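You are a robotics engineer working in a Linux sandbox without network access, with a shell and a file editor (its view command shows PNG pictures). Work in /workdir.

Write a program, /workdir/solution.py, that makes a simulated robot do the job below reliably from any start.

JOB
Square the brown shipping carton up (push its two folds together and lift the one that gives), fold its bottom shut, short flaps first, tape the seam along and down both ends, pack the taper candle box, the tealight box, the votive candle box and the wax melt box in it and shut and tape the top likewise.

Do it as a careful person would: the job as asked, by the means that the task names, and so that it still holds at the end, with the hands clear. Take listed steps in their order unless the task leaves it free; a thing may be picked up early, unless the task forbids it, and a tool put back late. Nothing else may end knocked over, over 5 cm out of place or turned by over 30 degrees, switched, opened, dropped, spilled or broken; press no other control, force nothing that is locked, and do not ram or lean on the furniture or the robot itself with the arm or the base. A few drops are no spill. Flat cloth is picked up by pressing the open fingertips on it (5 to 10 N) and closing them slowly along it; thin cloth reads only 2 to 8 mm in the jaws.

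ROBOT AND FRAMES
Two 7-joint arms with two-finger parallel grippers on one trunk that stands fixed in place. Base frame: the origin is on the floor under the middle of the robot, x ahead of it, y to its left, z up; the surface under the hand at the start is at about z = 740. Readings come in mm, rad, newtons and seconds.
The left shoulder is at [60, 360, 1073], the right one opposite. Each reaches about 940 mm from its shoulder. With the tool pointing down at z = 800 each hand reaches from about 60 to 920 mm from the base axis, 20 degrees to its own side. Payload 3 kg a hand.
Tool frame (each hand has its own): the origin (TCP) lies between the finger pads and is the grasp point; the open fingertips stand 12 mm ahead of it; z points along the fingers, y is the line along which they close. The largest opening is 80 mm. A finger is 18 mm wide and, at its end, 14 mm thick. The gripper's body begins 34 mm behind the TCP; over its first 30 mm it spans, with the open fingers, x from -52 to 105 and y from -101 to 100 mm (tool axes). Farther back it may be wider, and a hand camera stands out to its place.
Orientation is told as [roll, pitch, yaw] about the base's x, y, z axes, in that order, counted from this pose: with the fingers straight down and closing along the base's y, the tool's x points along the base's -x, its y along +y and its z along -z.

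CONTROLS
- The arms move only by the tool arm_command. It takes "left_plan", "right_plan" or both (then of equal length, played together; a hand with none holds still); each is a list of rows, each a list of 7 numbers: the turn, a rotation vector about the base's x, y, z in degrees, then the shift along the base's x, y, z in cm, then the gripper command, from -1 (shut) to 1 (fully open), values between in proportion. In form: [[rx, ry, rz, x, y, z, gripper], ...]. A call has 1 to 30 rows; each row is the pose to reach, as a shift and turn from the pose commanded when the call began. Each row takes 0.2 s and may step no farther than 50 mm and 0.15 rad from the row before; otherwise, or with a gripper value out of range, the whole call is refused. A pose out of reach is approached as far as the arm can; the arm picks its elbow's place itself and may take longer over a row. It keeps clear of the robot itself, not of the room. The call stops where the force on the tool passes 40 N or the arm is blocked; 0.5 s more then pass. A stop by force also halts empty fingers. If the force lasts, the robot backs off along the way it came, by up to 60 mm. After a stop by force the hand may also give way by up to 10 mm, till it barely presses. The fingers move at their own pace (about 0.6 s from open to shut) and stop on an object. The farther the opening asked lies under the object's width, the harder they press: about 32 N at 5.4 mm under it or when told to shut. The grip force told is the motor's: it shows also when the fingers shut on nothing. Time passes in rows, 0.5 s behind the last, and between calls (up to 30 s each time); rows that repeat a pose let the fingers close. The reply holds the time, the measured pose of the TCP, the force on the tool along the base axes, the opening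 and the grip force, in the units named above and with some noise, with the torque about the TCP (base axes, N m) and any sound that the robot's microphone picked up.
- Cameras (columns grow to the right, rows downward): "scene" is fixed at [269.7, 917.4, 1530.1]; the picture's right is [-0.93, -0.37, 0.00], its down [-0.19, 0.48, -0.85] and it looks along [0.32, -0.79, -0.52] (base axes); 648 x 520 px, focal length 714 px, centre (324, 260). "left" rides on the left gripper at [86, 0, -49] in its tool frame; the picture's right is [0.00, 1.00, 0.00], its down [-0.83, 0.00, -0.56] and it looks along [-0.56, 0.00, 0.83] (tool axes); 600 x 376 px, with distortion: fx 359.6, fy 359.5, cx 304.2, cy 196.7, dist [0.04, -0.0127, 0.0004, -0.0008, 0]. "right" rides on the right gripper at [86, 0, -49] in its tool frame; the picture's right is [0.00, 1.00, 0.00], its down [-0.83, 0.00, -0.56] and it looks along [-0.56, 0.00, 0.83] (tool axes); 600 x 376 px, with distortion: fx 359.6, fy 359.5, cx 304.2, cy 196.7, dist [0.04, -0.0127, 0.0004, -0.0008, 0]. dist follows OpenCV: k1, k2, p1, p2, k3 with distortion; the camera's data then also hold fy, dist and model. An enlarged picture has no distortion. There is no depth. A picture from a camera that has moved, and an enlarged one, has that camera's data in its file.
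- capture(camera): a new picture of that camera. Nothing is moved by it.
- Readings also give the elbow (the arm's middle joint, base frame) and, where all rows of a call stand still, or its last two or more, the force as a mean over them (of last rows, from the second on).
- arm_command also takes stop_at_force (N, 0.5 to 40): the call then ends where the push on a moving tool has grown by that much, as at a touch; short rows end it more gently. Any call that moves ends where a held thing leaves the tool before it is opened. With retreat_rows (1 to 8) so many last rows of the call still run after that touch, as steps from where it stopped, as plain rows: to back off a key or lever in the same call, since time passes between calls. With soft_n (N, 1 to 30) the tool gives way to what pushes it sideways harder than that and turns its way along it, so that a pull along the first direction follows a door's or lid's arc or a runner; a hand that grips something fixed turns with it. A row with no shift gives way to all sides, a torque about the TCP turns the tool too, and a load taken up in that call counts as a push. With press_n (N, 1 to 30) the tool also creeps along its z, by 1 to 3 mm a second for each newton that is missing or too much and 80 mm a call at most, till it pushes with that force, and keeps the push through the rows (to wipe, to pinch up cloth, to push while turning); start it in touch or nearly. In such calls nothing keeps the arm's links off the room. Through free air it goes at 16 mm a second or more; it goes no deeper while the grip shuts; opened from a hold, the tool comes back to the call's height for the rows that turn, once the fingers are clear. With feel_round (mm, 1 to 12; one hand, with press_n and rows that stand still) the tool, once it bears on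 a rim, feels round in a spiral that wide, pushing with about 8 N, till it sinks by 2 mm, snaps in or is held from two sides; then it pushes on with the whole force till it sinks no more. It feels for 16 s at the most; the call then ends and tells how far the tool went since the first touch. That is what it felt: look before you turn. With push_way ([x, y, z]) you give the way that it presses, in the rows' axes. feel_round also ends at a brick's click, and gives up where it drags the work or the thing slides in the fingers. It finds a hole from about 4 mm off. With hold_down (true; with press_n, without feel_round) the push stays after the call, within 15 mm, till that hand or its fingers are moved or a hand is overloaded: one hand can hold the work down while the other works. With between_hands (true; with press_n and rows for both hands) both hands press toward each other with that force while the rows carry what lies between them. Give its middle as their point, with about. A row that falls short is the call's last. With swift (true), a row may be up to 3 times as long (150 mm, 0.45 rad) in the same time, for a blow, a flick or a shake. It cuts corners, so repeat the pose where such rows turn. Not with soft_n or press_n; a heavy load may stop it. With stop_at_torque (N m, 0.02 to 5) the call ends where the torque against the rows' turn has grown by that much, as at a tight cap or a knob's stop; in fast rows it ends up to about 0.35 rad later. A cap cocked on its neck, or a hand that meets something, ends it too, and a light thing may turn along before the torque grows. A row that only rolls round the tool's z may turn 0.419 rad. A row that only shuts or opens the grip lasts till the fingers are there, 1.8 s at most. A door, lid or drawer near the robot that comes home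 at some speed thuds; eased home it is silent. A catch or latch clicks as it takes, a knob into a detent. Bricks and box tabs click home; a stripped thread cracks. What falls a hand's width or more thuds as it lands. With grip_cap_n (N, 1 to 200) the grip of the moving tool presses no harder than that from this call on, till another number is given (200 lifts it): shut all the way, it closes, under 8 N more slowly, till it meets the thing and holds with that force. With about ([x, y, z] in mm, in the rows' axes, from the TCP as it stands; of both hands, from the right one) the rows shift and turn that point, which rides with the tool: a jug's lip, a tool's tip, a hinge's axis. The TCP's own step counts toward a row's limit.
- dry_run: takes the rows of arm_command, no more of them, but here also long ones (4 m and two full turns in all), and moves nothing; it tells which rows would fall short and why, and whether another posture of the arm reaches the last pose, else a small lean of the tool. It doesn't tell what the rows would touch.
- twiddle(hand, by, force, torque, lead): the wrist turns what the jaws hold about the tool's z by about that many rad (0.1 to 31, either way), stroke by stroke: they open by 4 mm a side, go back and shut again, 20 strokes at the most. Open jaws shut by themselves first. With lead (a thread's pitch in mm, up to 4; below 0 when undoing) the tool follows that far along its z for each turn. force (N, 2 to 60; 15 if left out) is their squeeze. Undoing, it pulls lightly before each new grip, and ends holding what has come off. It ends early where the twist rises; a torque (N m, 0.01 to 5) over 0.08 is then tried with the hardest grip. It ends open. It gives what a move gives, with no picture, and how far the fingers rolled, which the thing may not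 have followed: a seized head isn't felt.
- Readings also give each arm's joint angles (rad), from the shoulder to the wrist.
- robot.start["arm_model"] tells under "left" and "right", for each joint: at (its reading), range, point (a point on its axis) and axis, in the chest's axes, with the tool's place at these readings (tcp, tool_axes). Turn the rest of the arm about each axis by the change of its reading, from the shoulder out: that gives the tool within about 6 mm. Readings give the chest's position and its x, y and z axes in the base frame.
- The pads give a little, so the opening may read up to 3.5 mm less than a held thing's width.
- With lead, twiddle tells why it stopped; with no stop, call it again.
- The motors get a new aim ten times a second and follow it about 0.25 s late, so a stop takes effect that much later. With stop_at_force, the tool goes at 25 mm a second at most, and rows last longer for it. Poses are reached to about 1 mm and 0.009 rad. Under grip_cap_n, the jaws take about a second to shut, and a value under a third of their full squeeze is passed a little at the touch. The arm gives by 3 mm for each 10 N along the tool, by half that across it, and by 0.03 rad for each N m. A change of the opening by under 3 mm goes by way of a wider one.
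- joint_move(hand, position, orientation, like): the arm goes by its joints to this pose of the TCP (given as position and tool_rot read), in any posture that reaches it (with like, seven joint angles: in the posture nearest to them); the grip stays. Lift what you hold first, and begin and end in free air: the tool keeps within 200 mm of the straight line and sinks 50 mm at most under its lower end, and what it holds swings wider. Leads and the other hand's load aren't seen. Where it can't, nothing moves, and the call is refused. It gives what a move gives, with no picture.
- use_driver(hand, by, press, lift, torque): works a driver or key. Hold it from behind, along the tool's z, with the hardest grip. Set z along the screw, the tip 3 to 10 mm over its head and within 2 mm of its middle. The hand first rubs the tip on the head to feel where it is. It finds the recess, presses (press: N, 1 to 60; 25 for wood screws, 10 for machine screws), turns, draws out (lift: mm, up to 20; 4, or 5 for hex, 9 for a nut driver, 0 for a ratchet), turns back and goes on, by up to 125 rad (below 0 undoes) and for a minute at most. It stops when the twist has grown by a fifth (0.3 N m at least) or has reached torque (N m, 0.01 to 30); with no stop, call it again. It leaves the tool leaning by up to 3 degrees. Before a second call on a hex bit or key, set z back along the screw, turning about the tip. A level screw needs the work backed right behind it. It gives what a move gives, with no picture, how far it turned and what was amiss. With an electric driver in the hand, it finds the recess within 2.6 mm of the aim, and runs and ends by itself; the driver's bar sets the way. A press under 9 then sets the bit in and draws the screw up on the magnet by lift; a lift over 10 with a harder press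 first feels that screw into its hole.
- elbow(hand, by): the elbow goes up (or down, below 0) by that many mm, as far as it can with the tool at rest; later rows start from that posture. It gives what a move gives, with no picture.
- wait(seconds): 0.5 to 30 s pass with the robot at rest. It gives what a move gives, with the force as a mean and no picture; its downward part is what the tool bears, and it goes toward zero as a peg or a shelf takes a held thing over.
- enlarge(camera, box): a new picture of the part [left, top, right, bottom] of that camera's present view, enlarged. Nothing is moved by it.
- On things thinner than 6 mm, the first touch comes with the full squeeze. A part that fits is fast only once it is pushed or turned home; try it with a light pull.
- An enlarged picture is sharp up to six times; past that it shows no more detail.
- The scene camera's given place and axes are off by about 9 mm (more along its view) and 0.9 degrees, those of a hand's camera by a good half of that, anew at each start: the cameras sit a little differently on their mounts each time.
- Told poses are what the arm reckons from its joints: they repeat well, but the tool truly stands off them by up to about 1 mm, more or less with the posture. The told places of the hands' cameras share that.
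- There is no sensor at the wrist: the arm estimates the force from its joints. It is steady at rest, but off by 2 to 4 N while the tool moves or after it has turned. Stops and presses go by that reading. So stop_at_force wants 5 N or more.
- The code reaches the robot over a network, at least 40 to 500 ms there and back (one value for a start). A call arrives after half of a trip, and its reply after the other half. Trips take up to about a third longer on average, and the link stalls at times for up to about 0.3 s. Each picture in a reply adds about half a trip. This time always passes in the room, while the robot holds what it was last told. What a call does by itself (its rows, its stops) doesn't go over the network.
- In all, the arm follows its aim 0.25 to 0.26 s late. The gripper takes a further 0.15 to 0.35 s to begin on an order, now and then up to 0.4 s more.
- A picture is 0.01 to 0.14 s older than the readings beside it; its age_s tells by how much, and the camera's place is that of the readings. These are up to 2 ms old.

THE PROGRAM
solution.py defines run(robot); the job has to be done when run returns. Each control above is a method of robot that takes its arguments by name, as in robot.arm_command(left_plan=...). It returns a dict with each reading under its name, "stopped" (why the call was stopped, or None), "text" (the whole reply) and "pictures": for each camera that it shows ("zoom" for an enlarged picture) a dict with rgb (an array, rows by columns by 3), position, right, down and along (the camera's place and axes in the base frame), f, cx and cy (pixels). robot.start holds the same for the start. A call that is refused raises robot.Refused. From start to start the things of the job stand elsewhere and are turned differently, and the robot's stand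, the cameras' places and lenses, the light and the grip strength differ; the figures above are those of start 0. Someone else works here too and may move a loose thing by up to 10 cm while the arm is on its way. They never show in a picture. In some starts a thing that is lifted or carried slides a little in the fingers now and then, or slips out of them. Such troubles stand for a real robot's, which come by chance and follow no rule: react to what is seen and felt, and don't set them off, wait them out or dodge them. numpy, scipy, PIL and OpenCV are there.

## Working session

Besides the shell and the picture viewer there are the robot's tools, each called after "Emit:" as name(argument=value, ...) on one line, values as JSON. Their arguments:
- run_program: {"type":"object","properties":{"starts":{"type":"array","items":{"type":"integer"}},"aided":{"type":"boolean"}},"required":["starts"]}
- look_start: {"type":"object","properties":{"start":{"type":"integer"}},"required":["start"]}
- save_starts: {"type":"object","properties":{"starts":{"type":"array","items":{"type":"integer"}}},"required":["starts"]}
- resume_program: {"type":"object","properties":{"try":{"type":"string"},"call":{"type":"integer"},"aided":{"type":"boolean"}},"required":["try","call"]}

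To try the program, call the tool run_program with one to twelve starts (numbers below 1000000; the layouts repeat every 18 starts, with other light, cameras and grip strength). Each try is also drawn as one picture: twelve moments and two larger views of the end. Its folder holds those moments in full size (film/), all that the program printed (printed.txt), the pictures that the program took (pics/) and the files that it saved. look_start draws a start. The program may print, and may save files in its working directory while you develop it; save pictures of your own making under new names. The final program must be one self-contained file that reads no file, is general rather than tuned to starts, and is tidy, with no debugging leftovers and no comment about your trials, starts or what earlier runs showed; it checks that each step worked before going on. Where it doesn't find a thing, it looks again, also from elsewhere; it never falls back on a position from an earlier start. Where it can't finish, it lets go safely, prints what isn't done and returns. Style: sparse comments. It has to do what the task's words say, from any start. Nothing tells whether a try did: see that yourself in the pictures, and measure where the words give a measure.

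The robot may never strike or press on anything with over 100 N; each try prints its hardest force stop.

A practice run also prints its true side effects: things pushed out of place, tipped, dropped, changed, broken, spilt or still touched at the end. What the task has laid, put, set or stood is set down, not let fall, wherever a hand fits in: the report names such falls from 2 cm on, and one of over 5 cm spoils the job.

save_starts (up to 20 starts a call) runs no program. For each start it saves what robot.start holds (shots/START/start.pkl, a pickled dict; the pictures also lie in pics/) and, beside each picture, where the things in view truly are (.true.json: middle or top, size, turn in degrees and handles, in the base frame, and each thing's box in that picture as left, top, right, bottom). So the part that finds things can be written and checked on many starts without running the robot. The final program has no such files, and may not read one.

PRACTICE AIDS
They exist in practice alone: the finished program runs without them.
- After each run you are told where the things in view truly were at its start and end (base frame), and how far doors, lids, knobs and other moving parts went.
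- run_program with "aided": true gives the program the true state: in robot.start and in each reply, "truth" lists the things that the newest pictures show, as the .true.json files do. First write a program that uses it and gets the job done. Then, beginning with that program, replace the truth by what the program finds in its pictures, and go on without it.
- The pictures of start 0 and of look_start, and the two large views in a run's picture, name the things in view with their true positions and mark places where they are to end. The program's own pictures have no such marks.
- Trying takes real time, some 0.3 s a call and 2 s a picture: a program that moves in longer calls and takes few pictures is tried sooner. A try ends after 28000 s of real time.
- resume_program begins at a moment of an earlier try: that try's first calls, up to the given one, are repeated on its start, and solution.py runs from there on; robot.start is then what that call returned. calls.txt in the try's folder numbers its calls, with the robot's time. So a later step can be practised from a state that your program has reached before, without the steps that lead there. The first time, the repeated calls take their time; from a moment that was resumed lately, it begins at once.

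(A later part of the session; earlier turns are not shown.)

Emit:
run_program(starts=[2,5,6,7,9,13,15,17], aided=true)

```text
start 2: the program ran to its end; ended at 1726 s after 815 calls; force stops 0; side effects: none; picture: runs/063_start2/film.png
truly, at the start (base frame, mm): brown shipping carton middle [530.0, 55.0, 742.0], turned -90.0 degrees; taper candle box middle [435.0, -343.0, 753.0], turned 113.0 degrees; brown shipping carton inside top [485.0, 55.0, 828.0], turned -90.0 degrees; tealight box middle [583.0, -304.0, 757.0], turned -93.0 degrees; votive candle box middle [837.0, -135.0, 761.0], turned -135.0 degrees; wax melt box middle [704.0, -440.0, 754.0], turned 137.0 degrees; brown shipping carton left wall middle [530.0, 90.0, 749.0], turned to 2.0 degrees (shut 90.0, open 0.0); brown shipping carton left bottom flap middle [440.0, 90.0, 749.0], turned to 0.0 degrees (shut 90.0, open 0.0); brown shipping carton front bottom flap middle [436.0, 55.0, 742.0], turned to 0.0 degrees (shut 90.0, open 0.0); brown shipping carton left top flap middle [620.0, 90.0, 749.0], turned to 0.0 degrees (shut 90.0, open 0.0); brown shipping carton right wall middle [530.0, -150.0, 745.0], turned to 2.0 degrees (shut 90.0, open 0.0); brown shipping carton right top flap middle [620.0, -150.0, 745.0], turned to -0.0 degrees (shut 90.0, open 0.0); brown shipping carton front top flap middle [624.0, 55.0, 742.0], turned to 0.0 degrees (shut 90.0, open 0.0); brown shipping carton back wall middle [530.0, -115.0, 752.0], turned to 178.0 degrees (shut 90.0, open 0.0); brown shipping carton back top flap middle [624.0, -115.0, 752.0], turned to 0.0 degrees (shut 90.0, open 0.0); brown shipping carton back bottom flap middle [436.0, -115.0, 752.0], turned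 to 0.0 degrees (shut 90.0, open 0.0)
truly, at the end (base frame, mm): brown shipping carton middle [501.0, 73.0, 792.0], turned -2.0 degrees; brown shipping carton back top flap middle [498.0, -58.0, 843.0], turned to 90.1 degrees (shut 90.0, open 0.0); brown shipping carton back wall middle [496.0, -101.0, 792.0], turned to 90.5 degrees (shut 90.0, open 0.0); brown shipping carton right top flap middle [577.0, -17.0, 839.0], turned to 89.9 degrees (shut 90.0, open 0.0); brown shipping carton left top flap middle [420.0, -11.0, 839.0], turned to 89.9 degrees (shut 90.0, open 0.0); brown shipping carton front top flap middle [500.0, 30.0, 843.0], turned to 90.1 degrees (shut 90.0, open 0.0); brown shipping carton right wall middle [621.0, -18.0, 792.0], turned to 89.5 degrees (shut 90.0, open 0.0); brown shipping carton left wall middle [377.0, -10.0, 792.0], turned to 89.5 degrees (shut 90.0, open 0.0)
truly, parts that move: brown shipping carton left wall turns from 90 (shut) to 0 (open) degrees: 2 at the start, 2 to 132.7 on the way, 89.5 at the end; brown shipping carton left bottom flap turns from 90 (shut) to 0 (open) degrees: 0 at the start, 0 to 121.4 on the way, 89.7 at the end; brown shipping carton front bottom flap turns from 90 (shut) to 0 (open) degrees: 0 at the start, -1.5 to 90.3 on the way, 90 at the end; brown shipping carton left top flap turns from 90 (shut) to 0 (open) degrees: 0 at the start, 0 to 103.8 on the way, 89.9 at the end; brown shipping carton right wall turns from 90 (shut) to 0 (open) degrees: 2 at the start, 2 to 89.9 on the way, 89.5 at the end; brown shipping carton right top flap turns from 90 (shut) to 0 (open) degrees: -0 at the start, -0 to 110.1 on the way, 89.9 at the end; brown shipping carton front top flap turns from 90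 (shut) to 0 (open) degrees: 0 at the start, -0.5 to 90.3 on the way, 90.1 at the end; brown shipping carton back wall turns from 90 (shut) to 0 (open) degrees: 178 at the start, 47.3 to 178 on the way, 90.5 at the end
Folding and taping the bottom: dev drop.
Packing the tealight box: dev drop.
Packing the wax melt box: the wax melt box was moved.
Packing the wax melt box: dev drop.
Folding and taping the top: dev drop.
Folding and taping the top: the tape gun was not found.
Folding and taping the top: stopped in row 14 (left hand): the held thing left the tool; the commanded pose is now the measured one.
Folding and taping the top: the tape gun is out of reach.
Not done: folding and taping the top; taking the hands away.

start 5: the program ran to its end; ended at 576 s after 271 calls; force stops 0; side effects: none; picture: runs/063_start5/film.png
truly, at the start (base frame, mm): brown shipping carton middle [593.0, 44.0, 742.0], turned -84.0 degrees; taper candle box middle [550.0, -336.0, 753.0], turned 5.0 degrees; brown shipping carton inside top [549.0, 40.0, 829.0], turned -84.0 degrees; tealight box middle [883.0, -181.0, 757.0], turned 161.0 degrees; votive candle box middle [755.0, -278.0, 761.0], turned 14.0 degrees; wax melt box middle [761.0, -384.0, 754.0], turned 8.0 degrees; brown shipping carton left top flap middle [680.0, 88.0, 749.0], turned to 0.0 degrees (shut 90.0, open 0.0); brown shipping carton front top flap middle [687.0, 53.0, 742.0], turned to -0.0 degrees (shut 90.0, open 0.0); brown shipping carton left wall middle [590.0, 79.0, 749.0], turned to 2.0 degrees (shut 90.0, open 0.0); brown shipping carton left bottom flap middle [501.0, 70.0, 749.0], turned to 0.0 degrees (shut 90.0, open 0.0); red tape gun middle [854.0, 271.0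, 769.0], turned -80.0 degrees; brown shipping carton front bottom flap middle [500.0, 35.0, 742.0], turned to -0.0 degrees (shut 90.0, open 0.0); brown shipping carton back top flap middle [704.0, -116.0, 752.0], turned to 0.0 degrees (shut 90.0, open 0.0); brown shipping carton right bottom flap middle [524.0, -169.0, 745.0], turned to -0.0 degrees (shut 90.0, open 0.0); brown shipping carton back wall middle [610.0, -125.0, 752.0], turned to 178.0 degrees (shut 90.0, open 0.0); brown shipping carton right wall middle [614.0, -160.0, 745.0], turned to 2.0 degrees (shut 90.0, open 0.0)
truly, at the end (base frame, mm): brown shipping carton middle [500.0, 134.0, 876.0], turned -159.0 degrees; taper candle box middle [550.0, -336.0, 753.0], turned 5.0 degrees; tealight box middle [840.0, -180.0, 757.0], turned 161.0 degrees; votive candle box middle [755.0, -278.0, 761.0], turned 14.0 degrees; wax melt box middle [761.0, -384.0, 754.0], turned 8.0 degrees; brown shipping carton back bottom flap middle [551.0, 0.0, 958.0], turned to 45.3 degrees (shut 90.0, open 0.0); brown shipping carton back wall middle [562.0, -29.0, 876.0], turned to 90.6 degrees (shut 90.0, open 0.0); brown shipping carton right bottom flap middle [458.0, 24.0, 925.0], turned to 87.4 degrees (shut 90.0, open 0.0); brown shipping carton front bottom flap middle [510.0, 109.0, 962.0], turned to 37.2 degrees (shut 90.0, open 0.0); brown shipping carton back top flap middle [562.0, -28.0, 783.0], turned to 1.1 degrees (shut 90.0, open 0.0); brown shipping carton left bottom flap middle [604.0, 82.0, 926.0], turned to 86.8 degrees (shut 90.0, open 0.0); brown shipping carton left wall middle [644.0, 97.0, 876.0], turned to 89.4 degrees (shut 90.0, open 0.0); brown shipping carton front top flap middle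 [500.0, 133.0, 783.0], turned to 0.8 degrees (shut 90.0, open 0.0)
truly, parts that move: brown shipping carton left top flap turns from 90 (shut) to 0 (open) degrees: 0 at the start, 0 to 0.8 on the way, 0.7 at the end; brown shipping carton front top flap turns from 90 (shut) to 0 (open) degrees: -0 at the start, -0.5 to 1.1 on the way, 0.8 at the end; brown shipping carton left wall turns from 90 (shut) to 0 (open) degrees: 2 at the start, 2 to 132.7 on the way, 89.4 at the end; brown shipping carton left bottom flap turns from 90 (shut) to 0 (open) degrees: 0 at the start, 0 to 120.7 on the way, 86.8 at the end; brown shipping carton front bottom flap turns from 90 (shut) to 0 (open) degrees: -0 at the start, -1.5 to 47 on the way, 37.2 at the end; brown shipping carton back top flap turns from 90 (shut) to 0 (open) degrees: 0 at the start, 0 to 4.3 on the way, 1.1 at the end; brown shipping carton right bottom flap turns from 90 (shut) to 0 (open) degrees: -0 at the start, -0 to 121.7 on the way, 87.4 at the end; brown shipping carton back wall turns from 90 (shut) to 0 (open) degrees: 178 at the start, 47.3 to 178 on the way, 90.6 at the end
Folding and taping the bottom: dev drop.
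Folding and taping the bottom: the tape gun is out of reach.
Folding and taping the bottom: the tape gun is out of reach.
Folding and taping the bottom: the tape gun is out of reach.
Not done: folding and taping the bottom; turning it over; packing the taper candle box; packing the tealight box; packing the votive candle box; packing the wax melt box; folding and taping the top; taking the hands away.

start 6: the program ran to its end; ended at 1444 s after 828 calls; force stops 0; side effects: none; picture: runs/063_start6/film.png
truly, at the start (base frame, mm): brown shipping carton middle [506.0, 102.0, 742.0], turned -87.0 degrees; taper candle box middle [548.0, -289.0, 753.0], turned -166.0 degrees; brown shipping carton inside top [462.0, 99.0, 829.0], turned -87.0 degrees; tealight box middle [738.0, -104.0, 757.0], turned 129.0 degrees; votive candle box middle [769.0, -256.0, 761.0], turned -101.0 degrees; wax melt box middle [524.0, -452.0, 754.0], turned -92.0 degrees; brown shipping carton left wall middle [504.0, 137.0, 749.0], turned to 2.0 degrees (shut 90.0, open 0.0); brown shipping carton left top flap middle [594.0, 143.0, 749.0], turned to 0.0 degrees (shut 90.0, open 0.0); brown shipping carton left bottom flap middle [414.0, 132.0, 749.0], turned to 0.0 degrees (shut 90.0, open 0.0); brown shipping carton front top flap middle [600.0, 108.0, 742.0], turned to -0.0 degrees (shut 90.0, open 0.0); brown shipping carton front bottom flap middle [412.0, 96.0, 742.0], turned to -0.0 degrees (shut 90.0, open 0.0); red tape gun middle [683.0, 258.0, 769.0], turned -76.0 degrees; brown shipping carton back wall middle [516.0, -67.0, 752.0], turned to 178.0 degrees (shut 90.0, open 0.0); brown shipping carton back top flap middle [610.0, -62.0,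 752.0], turned to 0.0 degrees (shut 90.0, open 0.0); brown shipping carton back bottom flap middle [423.0, -73.0, 752.0], turned to 0.0 degrees (shut 90.0, open 0.0); brown shipping carton right wall middle [519.0, -103.0, 745.0], turned to 2.0 degrees (shut 90.0, open 0.0)
truly, at the end (base frame, mm): brown shipping carton middle [430.0, 67.0, 792.0], turned 22.0 degrees; brown shipping carton back top flap middle [488.0, -67.0, 876.0], turned to 40.2 degrees (shut 90.0, open 0.0); brown shipping carton back wall middle [498.0, -92.0, 792.0], turned to 90.8 degrees (shut 90.0, open 0.0); brown shipping carton left top flap middle [391.0, -42.0, 841.0], turned to 87.5 degrees (shut 90.0, open 0.0); brown shipping carton right top flap middle [537.0, 17.0, 841.0], turned to 87.3 degrees (shut 90.0, open 0.0); brown shipping carton front top flap middle [441.0, 40.0, 874.0], turned to 43.7 degrees (shut 90.0, open 0.0); brown shipping carton left wall middle [352.0, -59.0, 792.0], turned to 89.2 degrees (shut 90.0, open 0.0); brown shipping carton right wall middle [577.0, 34.0, 792.0], turned to 89.2 degrees (shut 90.0, open 0.0)
truly, parts that move: brown shipping carton left wall turns from 90 (shut) to 0 (open) degrees: 2 at the start, 2 to 132.6 on the way, 89.2 at the end; brown shipping carton left top flap turns from 90 (shut) to 0 (open) degrees: 0 at the start, 0 to 103.9 on the way, 87.5 at the end; brown shipping carton left bottom flap turns from 90 (shut) to 0 (open) degrees: 0 at the start, 0 to 121 on the way, 89.7 at the end; brown shipping carton front top flap turns from 90 (shut) to 0 (open) degrees: -0 at the start, -0.6 to 48.7 on the way, 43.7 at the end; brown shipping carton front bottom flap turns from 90 (shut) to 0 (open) degrees: -0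 at the start, -1.5 to 90.3 on the way, 90 at the end; brown shipping carton back wall turns from 90 (shut) to 0 (open) degrees: 178 at the start, 47.4 to 178 on the way, 90.8 at the end; brown shipping carton back top flap turns from 90 (shut) to 0 (open) degrees: 0 at the start, -3.6 to 49.4 on the way, 40.2 at the end; brown shipping carton back bottom flap turns from 90 (shut) to 0 (open) degrees: 0 at the start, -3.3 to 90.3 on the way, 90 at the end
Folding and taping the bottom: the carton was moved.
Packing the taper candle box: dev drop.
Folding and taping the top: dev drop.
Folding and taping the top: the tape gun was not found.
Folding and taping the top: the tape gun was not found.
Folding and taping the top: the tape gun is out of reach.
Not done: folding and taping the top; taking the hands away.

start 7: the program ran to its end; ended at 564 s after 299 calls; force stops 0; side effects: none; picture: runs/063_start7/film.png
truly, at the start (base frame, mm): brown shipping carton middle [545.0, 81.0, 742.0], turned -80.0 degrees; taper candle box middle [408.0, -386.0, 753.0], turned 141.0 degrees; brown shipping carton inside top [501.0, 73.0, 828.0], turned -80.0 degrees; tealight box middle [810.0, -28.0, 757.0], turned 76.0 degrees; votive candle box middle [646.0, -272.0, 761.0], turned 14.0 degrees; wax melt box middle [820.0, -380.0, 754.0], turned -7.0 degrees; brown shipping carton left top flap middle [627.0, 132.0, 749.0], turned to 0.0 degrees (shut 90.0, open 0.0); brown shipping carton front top flap middle [637.0, 98.0, 742.0], turned to 0.0 degrees (shut 90.0, open 0.0); red tape gun middle [767.0, 278.0, 769.0], turned -99.0 degrees; brown shipping carton left wall middle [539.0, 116.0, 749.0], turned to 2.0 degrees (shut 90.0,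 open 0.0); brown shipping carton back top flap middle [667.0, -70.0, 752.0], turned to 0.0 degrees (shut 90.0, open 0.0); brown shipping carton back bottom flap middle [482.0, -102.0, 752.0], turned to 0.0 degrees (shut 90.0, open 0.0); brown shipping carton left bottom flap middle [450.0, 100.0, 749.0], turned to 0.0 degrees (shut 90.0, open 0.0); brown shipping carton back wall middle [575.0, -86.0, 752.0], turned to 178.0 degrees (shut 90.0, open 0.0); brown shipping carton front bottom flap middle [452.0, 65.0, 742.0], turned to 0.0 degrees (shut 90.0, open 0.0); carton leaflet middle [982.0, 67.0, 873.0], turned -90.0 degrees
truly, at the end (base frame, mm): brown shipping carton middle [457.0, 114.0, 876.0], turned -158.0 degrees; taper candle box middle [408.0, -386.0, 753.0], turned 141.0 degrees; tealight box middle [791.0, -39.0, 757.0], turned 76.0 degrees; votive candle box middle [646.0, -272.0, 761.0], turned 14.0 degrees; wax melt box middle [820.0, -380.0, 754.0], turned -7.0 degrees; brown shipping carton back bottom flap middle [509.0, -20.0, 958.0], turned to 43.8 degrees (shut 90.0, open 0.0); brown shipping carton back wall middle [520.0, -48.0, 876.0], turned to 90.5 degrees (shut 90.0, open 0.0); brown shipping carton right bottom flap middle [416.0, 3.0, 925.0], turned to 87.2 degrees (shut 90.0, open 0.0); brown shipping carton front bottom flap middle [466.0, 90.0, 962.0], turned to 36.2 degrees (shut 90.0, open 0.0); brown shipping carton right wall middle [376.0, -13.0, 876.0], turned to 89.5 degrees (shut 90.0, open 0.0); brown shipping carton left bottom flap middle [562.0, 62.0, 926.0], turned to 86.5 degrees (shut 90.0, open 0.0); brown shipping carton back top flap middle [520.0, -47.0, 783.0], turned to 1.2 degrees (shut 90.0, open 0.0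); brown shipping carton right top flap middle [375.0, -12.0, 787.0], turned to -0.0 degrees (shut 90.0, open 0.0)
truly, parts that move: brown shipping carton left top flap turns from 90 (shut) to 0 (open) degrees: 0 at the start, 0 to 0 on the way, 0 at the end; brown shipping carton front top flap turns from 90 (shut) to 0 (open) degrees: 0 at the start, -0.5 to 1 on the way, 1 at the end; brown shipping carton left wall turns from 90 (shut) to 0 (open) degrees: 2 at the start, 2 to 133.5 on the way, 89.5 at the end; brown shipping carton back top flap turns from 90 (shut) to 0 (open) degrees: 0 at the start, 0 to 2.5 on the way, 1.2 at the end; brown shipping carton back bottom flap turns from 90 (shut) to 0 (open) degrees: 0 at the start, -3.1 to 47.9 on the way, 43.8 at the end; brown shipping carton left bottom flap turns from 90 (shut) to 0 (open) degrees: 0 at the start, 0 to 120.7 on the way, 86.5 at the end; brown shipping carton back wall turns from 90 (shut) to 0 (open) degrees: 178 at the start, 46.5 to 178 on the way, 90.5 at the end; brown shipping carton front bottom flap turns from 90 (shut) to 0 (open) degrees: 0 at the start, -1.5 to 47.3 on the way, 36.2 at the end
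Folding and taping the bottom: dev drop.
Folding and taping the bottom: an arm could not reach.
Folding and taping the bottom: an arm could not reach.
Folding and taping the bottom: an arm could not reach.
Not done: folding and taping the bottom; turning it over; packing the taper candle box; packing the tealight box; packing the votive candle box; packing the wax melt box; folding and taping the top; taking the hands away.

start 9: the program ran to its end; ended at 1349 s after 780 calls; force stops 0; side effects: none; picture: runs/063_start9/film.png
truly, at the start (base frame, mm): brown shipping carton middle [551.0, 148.0, 742.0], turned -115.0 degrees; taper candle box middle [416.0, -375.0, 753.0], turned 156.0 degrees; brown shipping carton inside top [510.0, 167.0, 828.0], turned -115.0 degrees; tealight box middle [773.0, -202.0, 757.0], turned -138.0 degrees; votive candle box middle [443.0, -263.0, 761.0], turned 17.0 degrees; wax melt box middle [724.0, -349.0, 754.0], turned -179.0 degrees; brown shipping carton left bottom flap middle [484.0, 218.0, 749.0], turned to 0.0 degrees (shut 90.0, open 0.0); brown shipping carton front bottom flap middle [466.0, 188.0, 742.0], turned to 0.0 degrees (shut 90.0, open 0.0); brown shipping carton left wall middle [565.0, 180.0, 749.0], turned to 2.0 degrees (shut 90.0, open 0.0); brown shipping carton left top flap middle [647.0, 142.0, 749.0], turned to 0.0 degrees (shut 90.0, open 0.0); brown shipping carton front top flap middle [636.0, 109.0, 742.0], turned to 0.0 degrees (shut 90.0, open 0.0); brown shipping carton back bottom flap middle [394.0, 34.0, 752.0], turned to 0.0 degrees (shut 90.0, open 0.0); brown shipping carton back wall middle [479.0, -6.0, 752.0], turned to 178.0 degrees (shut 90.0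, open 0.0); brown shipping carton back top flap middle [564.0, -46.0, 752.0], turned to 0.0 degrees (shut 90.0, open 0.0); red tape gun middle [771.0, 255.0, 769.0], turned -82.0 degrees
truly, at the end (base frame, mm): brown shipping carton middle [440.0, 95.0, 792.0], turned 17.0 degrees; brown shipping carton back top flap middle [484.0, -42.0, 874.0], turned to 43.7 degrees (shut 90.0, open 0.0); brown shipping carton back wall middle [492.0, -71.0, 792.0], turned to 90.7 degrees (shut 90.0, open 0.0); red tape gun middle [674.0, -99.0, 789.0], turned 93.0 degrees; brown shipping carton left top flap middle [391.0, -10.0, 841.0], turned to 87.3 degrees (shut 90.0, open 0.0); brown shipping carton right top flap middle [542.0, 35.0, 841.0], turned to 87.4 degrees (shut 90.0, open 0.0); brown shipping carton front top flap middle [449.0, 68.0, 875.0], turned to 41.3 degrees (shut 90.0, open 0.0); brown shipping carton left wall middle [350.0, -23.0, 792.0], turned to 89.3 degrees (shut 90.0, open 0.0)
truly, parts that move: brown shipping carton left bottom flap turns from 90 (shut) to 0 (open) degrees: 0 at the start, 0 to 120.6 on the way, 89.7 at the end; brown shipping carton front bottom flap turns from 90 (shut) to 0 (open) degrees: 0 at the start, -1.5 to 90.3 on the way, 90 at the end; brown shipping carton left wall turns from 90 (shut) to 0 (open) degrees: 2 at the start, 2 to 133 on the way, 89.3 at the end; brown shipping carton left top flap turns from 90 (shut) to 0 (open) degrees: 0 at the start, 0 to 103.8 on the way, 87.3 at the end; brown shipping carton front top flap turns from 90 (shut) to 0 (open) degrees: 0 at the start, -1.8 to 48.9 on the way, 41.3 at the end; brown shipping carton back bottom flap turns from 90 (shut) to 0 (open) degrees: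 0 at the start, -3.2 to 90.3 on the way, 90 at the end; brown shipping carton back wall turns from 90 (shut) to 0 (open) degrees: 178 at the start, 47 to 178 on the way, 90.7 at the end; brown shipping carton back top flap turns from 90 (shut) to 0 (open) degrees: 0 at the start, -1.6 to 47.1 on the way, 43.7 at the end
Folding and taping the bottom: dev drop.
Folding and taping the bottom: the tape gun was not found.
Packing the votive candle box: dev drop.
Packing the wax melt box: dev drop.
Folding and taping the top: dev drop.
Folding and taping the top: the tape gun was not found.
Folding and taping the top: the tape gun was not found.
Folding and taping the top: the tape gun was not found.
Not done: folding and taping the top; taking the hands away.

start 13: the program ran to its end; ended at 667 s after 326 calls; force stops 0; side effects: none; picture: runs/063_start13/film.png
truly, at the start (base frame, mm): brown shipping carton middle [630.0, 55.0, 742.0], turned -90.0 degrees; taper candle box middle [682.0, -387.0, 753.0], turned -109.0 degrees; brown shipping carton inside top [585.0, 55.0, 828.0], turned -90.0 degrees; tealight box middle [867.0, -99.0, 757.0], turned 54.0 degrees; votive candle box middle [907.0, -242.0, 761.0], turned 7.0 degrees; wax melt box middle [516.0, -333.0, 754.0], turned 159.0 degrees; brown shipping carton left wall middle [630.0, 90.0, 749.0], turned to 2.0 degrees (shut 90.0, open 0.0); brown shipping carton left top flap middle [720.0, 90.0, 749.0], turned to 0.0 degrees (shut 90.0, open 0.0); brown shipping carton left bottom flap middle [540.0, 90.0, 749.0], turned to 0.0 degrees (shut 90.0, open 0.0); brown shipping carton front top flap middle [724.0, 55.0, 742.0], turned to 0.0 degrees (shut 90.0, open 0.0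); brown shipping carton front bottom flap middle [536.0, 55.0, 742.0], turned to 0.0 degrees (shut 90.0, open 0.0); brown shipping carton right bottom flap middle [540.0, -150.0, 745.0], turned to -0.0 degrees (shut 90.0, open 0.0); red tape gun middle [854.0, 221.0, 769.0], turned -80.0 degrees; brown shipping carton back bottom flap middle [536.0, -115.0, 752.0], turned to 0.0 degrees (shut 90.0, open 0.0); brown shipping carton back wall middle [630.0, -115.0, 752.0], turned to 178.0 degrees (shut 90.0, open 0.0); brown shipping carton back top flap middle [724.0, -115.0, 752.0], turned to 0.0 degrees (shut 90.0, open 0.0)
truly, at the end (base frame, mm): brown shipping carton middle [495.0, 143.0, 876.0], turned -157.0 degrees; taper candle box middle [682.0, -387.0, 753.0], turned -109.0 degrees; tealight box middle [859.0, -110.0, 757.0], turned 54.0 degrees; votive candle box middle [865.0, -242.0, 761.0], turned 7.0 degrees; wax melt box middle [516.0, -333.0, 754.0], turned 159.0 degrees; brown shipping carton back wall middle [561.0, -18.0, 876.0], turned to 90.6 degrees (shut 90.0, open 0.0); brown shipping carton front bottom flap middle [506.0, 119.0, 961.0], turned to 37.7 degrees (shut 90.0, open 0.0); brown shipping carton left bottom flap middle [601.0, 93.0, 926.0], turned to 86.8 degrees (shut 90.0, open 0.0); brown shipping carton back top flap middle [560.0, -17.0, 783.0], turned to 1.2 degrees (shut 90.0, open 0.0); brown shipping carton left wall middle [641.0, 109.0, 876.0], turned to 89.4 degrees (shut 90.0, open 0.0); brown shipping carton front top flap middle [496.0, 142.0, 783.0], turned to 1.0 degrees (shut 90.0, open 0.0)
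truly, parts that move: brown shipping carton left wall turns from 90 (shut) to 0 (open) degrees: 2 at the start, 2 to 133 on the way, 89.4 at the end; brown shipping carton left top flap turns from 90 (shut) to 0 (open) degrees: 0 at the start, 0 to 0 on the way, 0 at the end; brown shipping carton left bottom flap turns from 90 (shut) to 0 (open) degrees: 0 at the start, 0 to 119.6 on the way, 86.8 at the end; brown shipping carton front top flap turns from 90 (shut) to 0 (open) degrees: 0 at the start, -0.5 to 1.2 on the way, 1 at the end; brown shipping carton front bottom flap turns from 90 (shut) to 0 (open) degrees: 0 at the start, -1.5 to 46.8 on the way, 37.7 at the end; brown shipping carton right bottom flap turns from 90 (shut) to 0 (open) degrees: -0 at the start, -0 to 120.2 on the way, 87.3 at the end; brown shipping carton back bottom flap turns from 90 (shut) to 0 (open) degrees: 0 at the start, -3 to 48.1 on the way, 43.4 at the end; brown shipping carton back wall turns from 90 (shut) to 0 (open) degrees: 178 at the start, 47 to 178 on the way, 90.6 at the end
Folding and taping the bottom: dev drop.
Folding and taping the bottom: the tape gun was not found.
Folding and taping the bottom: the tape gun was not found.
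Folding and taping the bottom: the tape gun was not found.
Not done: folding and taping the bottom; turning it over; packing the taper candle box; packing the tealight box; packing the votive candle box; packing the wax melt box; folding and taping the top; taking the hands away.

start 15: the program ran to its end; ended at 628 s after 304 calls; force stops 0; side effects: none; picture: runs/063_start15/film.png
truly, at the start (base frame, mm): taper candle box middle [547.0, -219.0, 753.0], turned 85.0 degrees; brown shipping carton inside top [474.0, 183.0, 829.0], turned -92.0 degrees; tealight box middle [726.0, -78.0, 757.0], turned -58.0 degrees; votive candle box middle [752.0, -270.0, 761.0], turned 164.0 degrees; wax melt box middle [757.0, -395.0, 754.0], turned 167.0 degrees; brown shipping carton right top flap middle [601.0, -27.0, 745.0], turned to -0.0 degrees (shut 90.0, open 0.0); brown shipping carton right wall middle [511.0, -24.0, 745.0], turned to 2.0 degrees (shut 90.0, open 0.0); brown shipping carton back top flap middle [606.0, 8.0, 752.0], turned to 0.0 degrees (shut 90.0, open 0.0); brown shipping carton back wall middle [512.0, 11.0, 752.0], turned to 178.0 degrees (shut 90.0, open 0.0); brown shipping carton left top flap middle [610.0, 213.0, 749.0], turned to 0.0 degrees (shut 90.0, open 0.0); brown shipping carton left wall middle [520.0, 216.0, 749.0], turned to 2.0 degrees (shut 90.0, open 0.0); red tape gun middle [725.0, 325.0, 769.0], turned -75.0 degrees; brown shipping carton front top flap middle [612.0, 177.0, 742.0], turned to -0.0 degrees (shut 90.0, open 0.0); brown shipping carton left bottom flap middle [430.0, 220.0, 749.0], turned to 0.0 degrees (shut 90.0, open 0.0); brown shipping carton back bottom flap middle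 [418.0, 15.0, 752.0], turned to 0.0 degrees (shut 90.0, open 0.0); brown shipping carton front bottom flap middle [425.0, 185.0, 742.0], turned to -0.0 degrees (shut 90.0, open 0.0)
truly, at the end (base frame, mm): brown shipping carton middle [464.0, 119.0, 876.0], turned -160.0 degrees; taper candle box middle [547.0, -219.0, 753.0], turned 85.0 degrees; tealight box middle [726.0, -78.0, 757.0], turned -58.0 degrees; votive candle box middle [752.0, -270.0, 761.0], turned 164.0 degrees; wax melt box middle [757.0, -395.0, 754.0], turned 167.0 degrees; brown shipping carton back bottom flap middle [513.0, -16.0, 958.0], turned to 43.8 degrees (shut 90.0, open 0.0); brown shipping carton back wall middle [524.0, -44.0, 876.0], turned to 90.5 degrees (shut 90.0, open 0.0); red tape gun middle [618.0, 426.0, 786.0], turned -117.0 degrees; brown shipping carton right bottom flap middle [420.0, 10.0, 925.0], turned to 87.3 degrees (shut 90.0, open 0.0); brown shipping carton front bottom flap middle [473.0, 95.0, 962.0], turned to 36.1 degrees (shut 90.0, open 0.0); brown shipping carton left bottom flap middle [568.0, 65.0, 926.0], turned to 86.6 degrees (shut 90.0, open 0.0); brown shipping carton back top flap middle [523.0, -43.0, 783.0], turned to 1.2 degrees (shut 90.0, open 0.0); brown shipping carton left wall middle [608.0, 80.0, 876.0], turned to 89.5 degrees (shut 90.0, open 0.0)
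truly, parts that move: brown shipping carton right top flap turns from 90 (shut) to 0 (open) degrees: -0 at the start, -0 to -0 on the way, 0 at the end; brown shipping carton right wall turns from 90 (shut) to 0 (open) degrees: 2 at the start, 2 to 89.9 on the way, 89.5 at the end; brown shipping carton back top flap turns from 90 (shut) to 0 (open) degrees: 0 at the start, 0 to 1.8 on the way, 1.2 at the end; brown shipping carton back wall turns from 90 (shut) to 0 (open) degrees: 178 at the start, 46.9 to 178 on the way, 90.5 at the end; brown shipping carton left top flap turns from 90 (shut) to 0 (open) degrees: 0 at the start, 0 to 0 on the way, 0 at the end; brown shipping carton left wall turns from 90 (shut) to 0 (open) degrees: 2 at the start, 2 to 133.1 on the way, 89.5 at the end; brown shipping carton front top flap turns from 90 (shut) to 0 (open) degrees: -0 at the start, -0.6 to 1.1 on the way, 1.1 at the end; brown shipping carton left bottom flap turns from 90 (shut) to 0 (open) degrees: 0 at the start, 0 to 120.3 on the way, 86.6 at the end
Folding and taping the bottom: dev drop.
Folding and taping the bottom: the tape gun was not found.
Folding and taping the bottom: the tape gun was not found.
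Folding and taping the bottom: the tape gun was not found.
Not done: folding and taping the bottom; turning it over; packing the taper candle box; packing the tealight box; packing the votive candle box; packing the wax melt box; folding and taping the top; taking the hands away.

start 17: the program ran to its end; ended at 547 s after 311 calls; force stops 0; side effects: none; picture: runs/063_start17/film.png
truly, at the start (base frame, mm): brown shipping carton middle [519.0, 71.0, 742.0], turned -92.0 degrees; taper candle box middle [559.0, -371.0, 753.0], turned -138.0 degrees; brown shipping carton inside top [475.0, 72.0, 828.0], turned -92.0 degrees; tealight box middle [749.0, -267.0, 757.0], turned -42.0 degrees; votive candle box middle [710.0, -456.0, 761.0], turned -174.0 degrees; wax melt box middle [428.0, -285.0, 754.0], turned -92.0 degrees; brown shipping carton left top flap middle [610.0, 103.0, 749.0], turned to 0.0 degrees (shut 90.0, open 0.0); brown shipping carton left wall middle [520.0, 106.0, 749.0], turned to 2.0 degrees (shut 90.0, open 0.0); brown shipping carton front top flap middle [613.0, 68.0, 742.0], turned to 0.0 degrees (shut 90.0, open 0.0); brown shipping carton left bottom flap middle [430.0, 109.0, 749.0], turned to 0.0 degrees (shut 90.0, open 0.0); brown shipping carton front bottom flap middle [425.0, 74.0, 742.0], turned to 0.0 degrees (shut 90.0, open 0.0); brown shipping carton back top flap middle [608.0, -102.0, 752.0], turned to 0.0 degrees (shut 90.0, open 0.0); brown shipping carton back wall middle [514.0, -99.0, 752.0], turned to 178.0 degrees (shut 90.0, open 0.0); red tape gun middle [771.0, 241.0, 769.0], turned -69.0 degrees; brown shipping carton back bottom flap middle [420.0, -96.0, 752.0], turned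 to 0.0 degrees (shut 90.0, open 0.0); brown shipping carton right top flap middle [603.0, -137.0, 745.0], turned to -0.0 degrees (shut 90.0, open 0.0)
truly, at the end (base frame, mm): brown shipping carton middle [305.0, 53.0, 876.0], turned -153.0 degrees; taper candle box middle [559.0, -371.0, 753.0], turned -138.0 degrees; tealight box middle [749.0, -267.0, 757.0], turned -42.0 degrees; votive candle box middle [710.0, -456.0, 761.0], turned -174.0 degrees; wax melt box middle [428.0, -285.0, 754.0], turned -92.0 degrees; brown shipping carton back bottom flap middle [369.0, -77.0, 960.0], turned to 42.0 degrees (shut 90.0, open 0.0); brown shipping carton back wall middle [383.0, -102.0, 877.0], turned to 90.2 degrees (shut 90.0, open 0.0); brown shipping carton right bottom flap middle [273.0, -60.0, 925.0], turned to 86.7 degrees (shut 90.0, open 0.0); brown shipping carton back top flap middle [383.0, -102.0, 783.0], turned to 1.0 degrees (shut 90.0, open 0.0); brown shipping carton front bottom flap middle [316.0, 29.0, 961.0], turned to 37.9 degrees (shut 90.0, open 0.0)
truly, parts that move: brown shipping carton left top flap turns from 90 (shut) to 0 (open) degrees: 0 at the start, 0 to 1.4 on the way, 1.4 at the end; brown shipping carton left wall turns from 90 (shut) to 0 (open) degrees: 2 at the start, 2 to 132.5 on the way, 89.8 at the end; brown shipping carton front top flap turns from 90 (shut) to 0 (open) degrees: 0 at the start, 0 to 1.2 on the way, 1 at the end; brown shipping carton left bottom flap turns from 90 (shut) to 0 (open) degrees: 0 at the start, 0 to 121 on the way, 86.5 at the end; brown shipping carton front bottom flap turns from 90 (shut) to 0 (open) degrees: 0 at the start, -1.5 to 47 on the way, 37.9 at the end; brown shipping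 carton back top flap turns from 90 (shut) to 0 (open) degrees: 0 at the start, 0 to 1.5 on the way, 1 at the end; brown shipping carton back wall turns from 90 (shut) to 0 (open) degrees: 178 at the start, 47.5 to 178 on the way, 90.2 at the end; brown shipping carton back bottom flap turns from 90 (shut) to 0 (open) degrees: 0 at the start, -3.1 to 48.3 on the way, 42 at the end
Folding and taping the bottom: dev drop.
Folding and taping the bottom: the tape gun was not found.
Folding and taping the bottom: the tape gun was not found.
Folding and taping the bottom: the tape gun was not found.
Not done: folding and taping the bottom; turning it over; packing the taper candle box; packing the tealight box; packing the votive candle box; packing the wax melt box; folding and taping the top; taking the hands away.
```

```bash
cd /workdir && ls && ls dev && wc -l src/*.py
```

```text
__pycache__
b
c
d
dev
lg
mk
mont.py
pics
runs
shots
solution.py
src
start0
v
drop.py
e1.py
e2.py
e3.py
ed.py
f1.py
f2.py
f3.py
fake.py
g1.py
g2.py
gun.py
k3.py
kin.py
kin2.py
known.py
layouts.py
lib0.py
pk.py
s1.py
sq.py
src060
src061
src062
sw.py
t1.py
t2.py
t3.py
t4.py
tc.py
tf.py
vis.py
vt.py
x1.py
  182 src/a_base.py
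  203 src/b_arms.py
  218 src/c_eyes.py
  275 src/c_fit.py
  670 src/d_job.py
   79 src/t_truth.py
   79 src/z_dev.py
 1706 total
```

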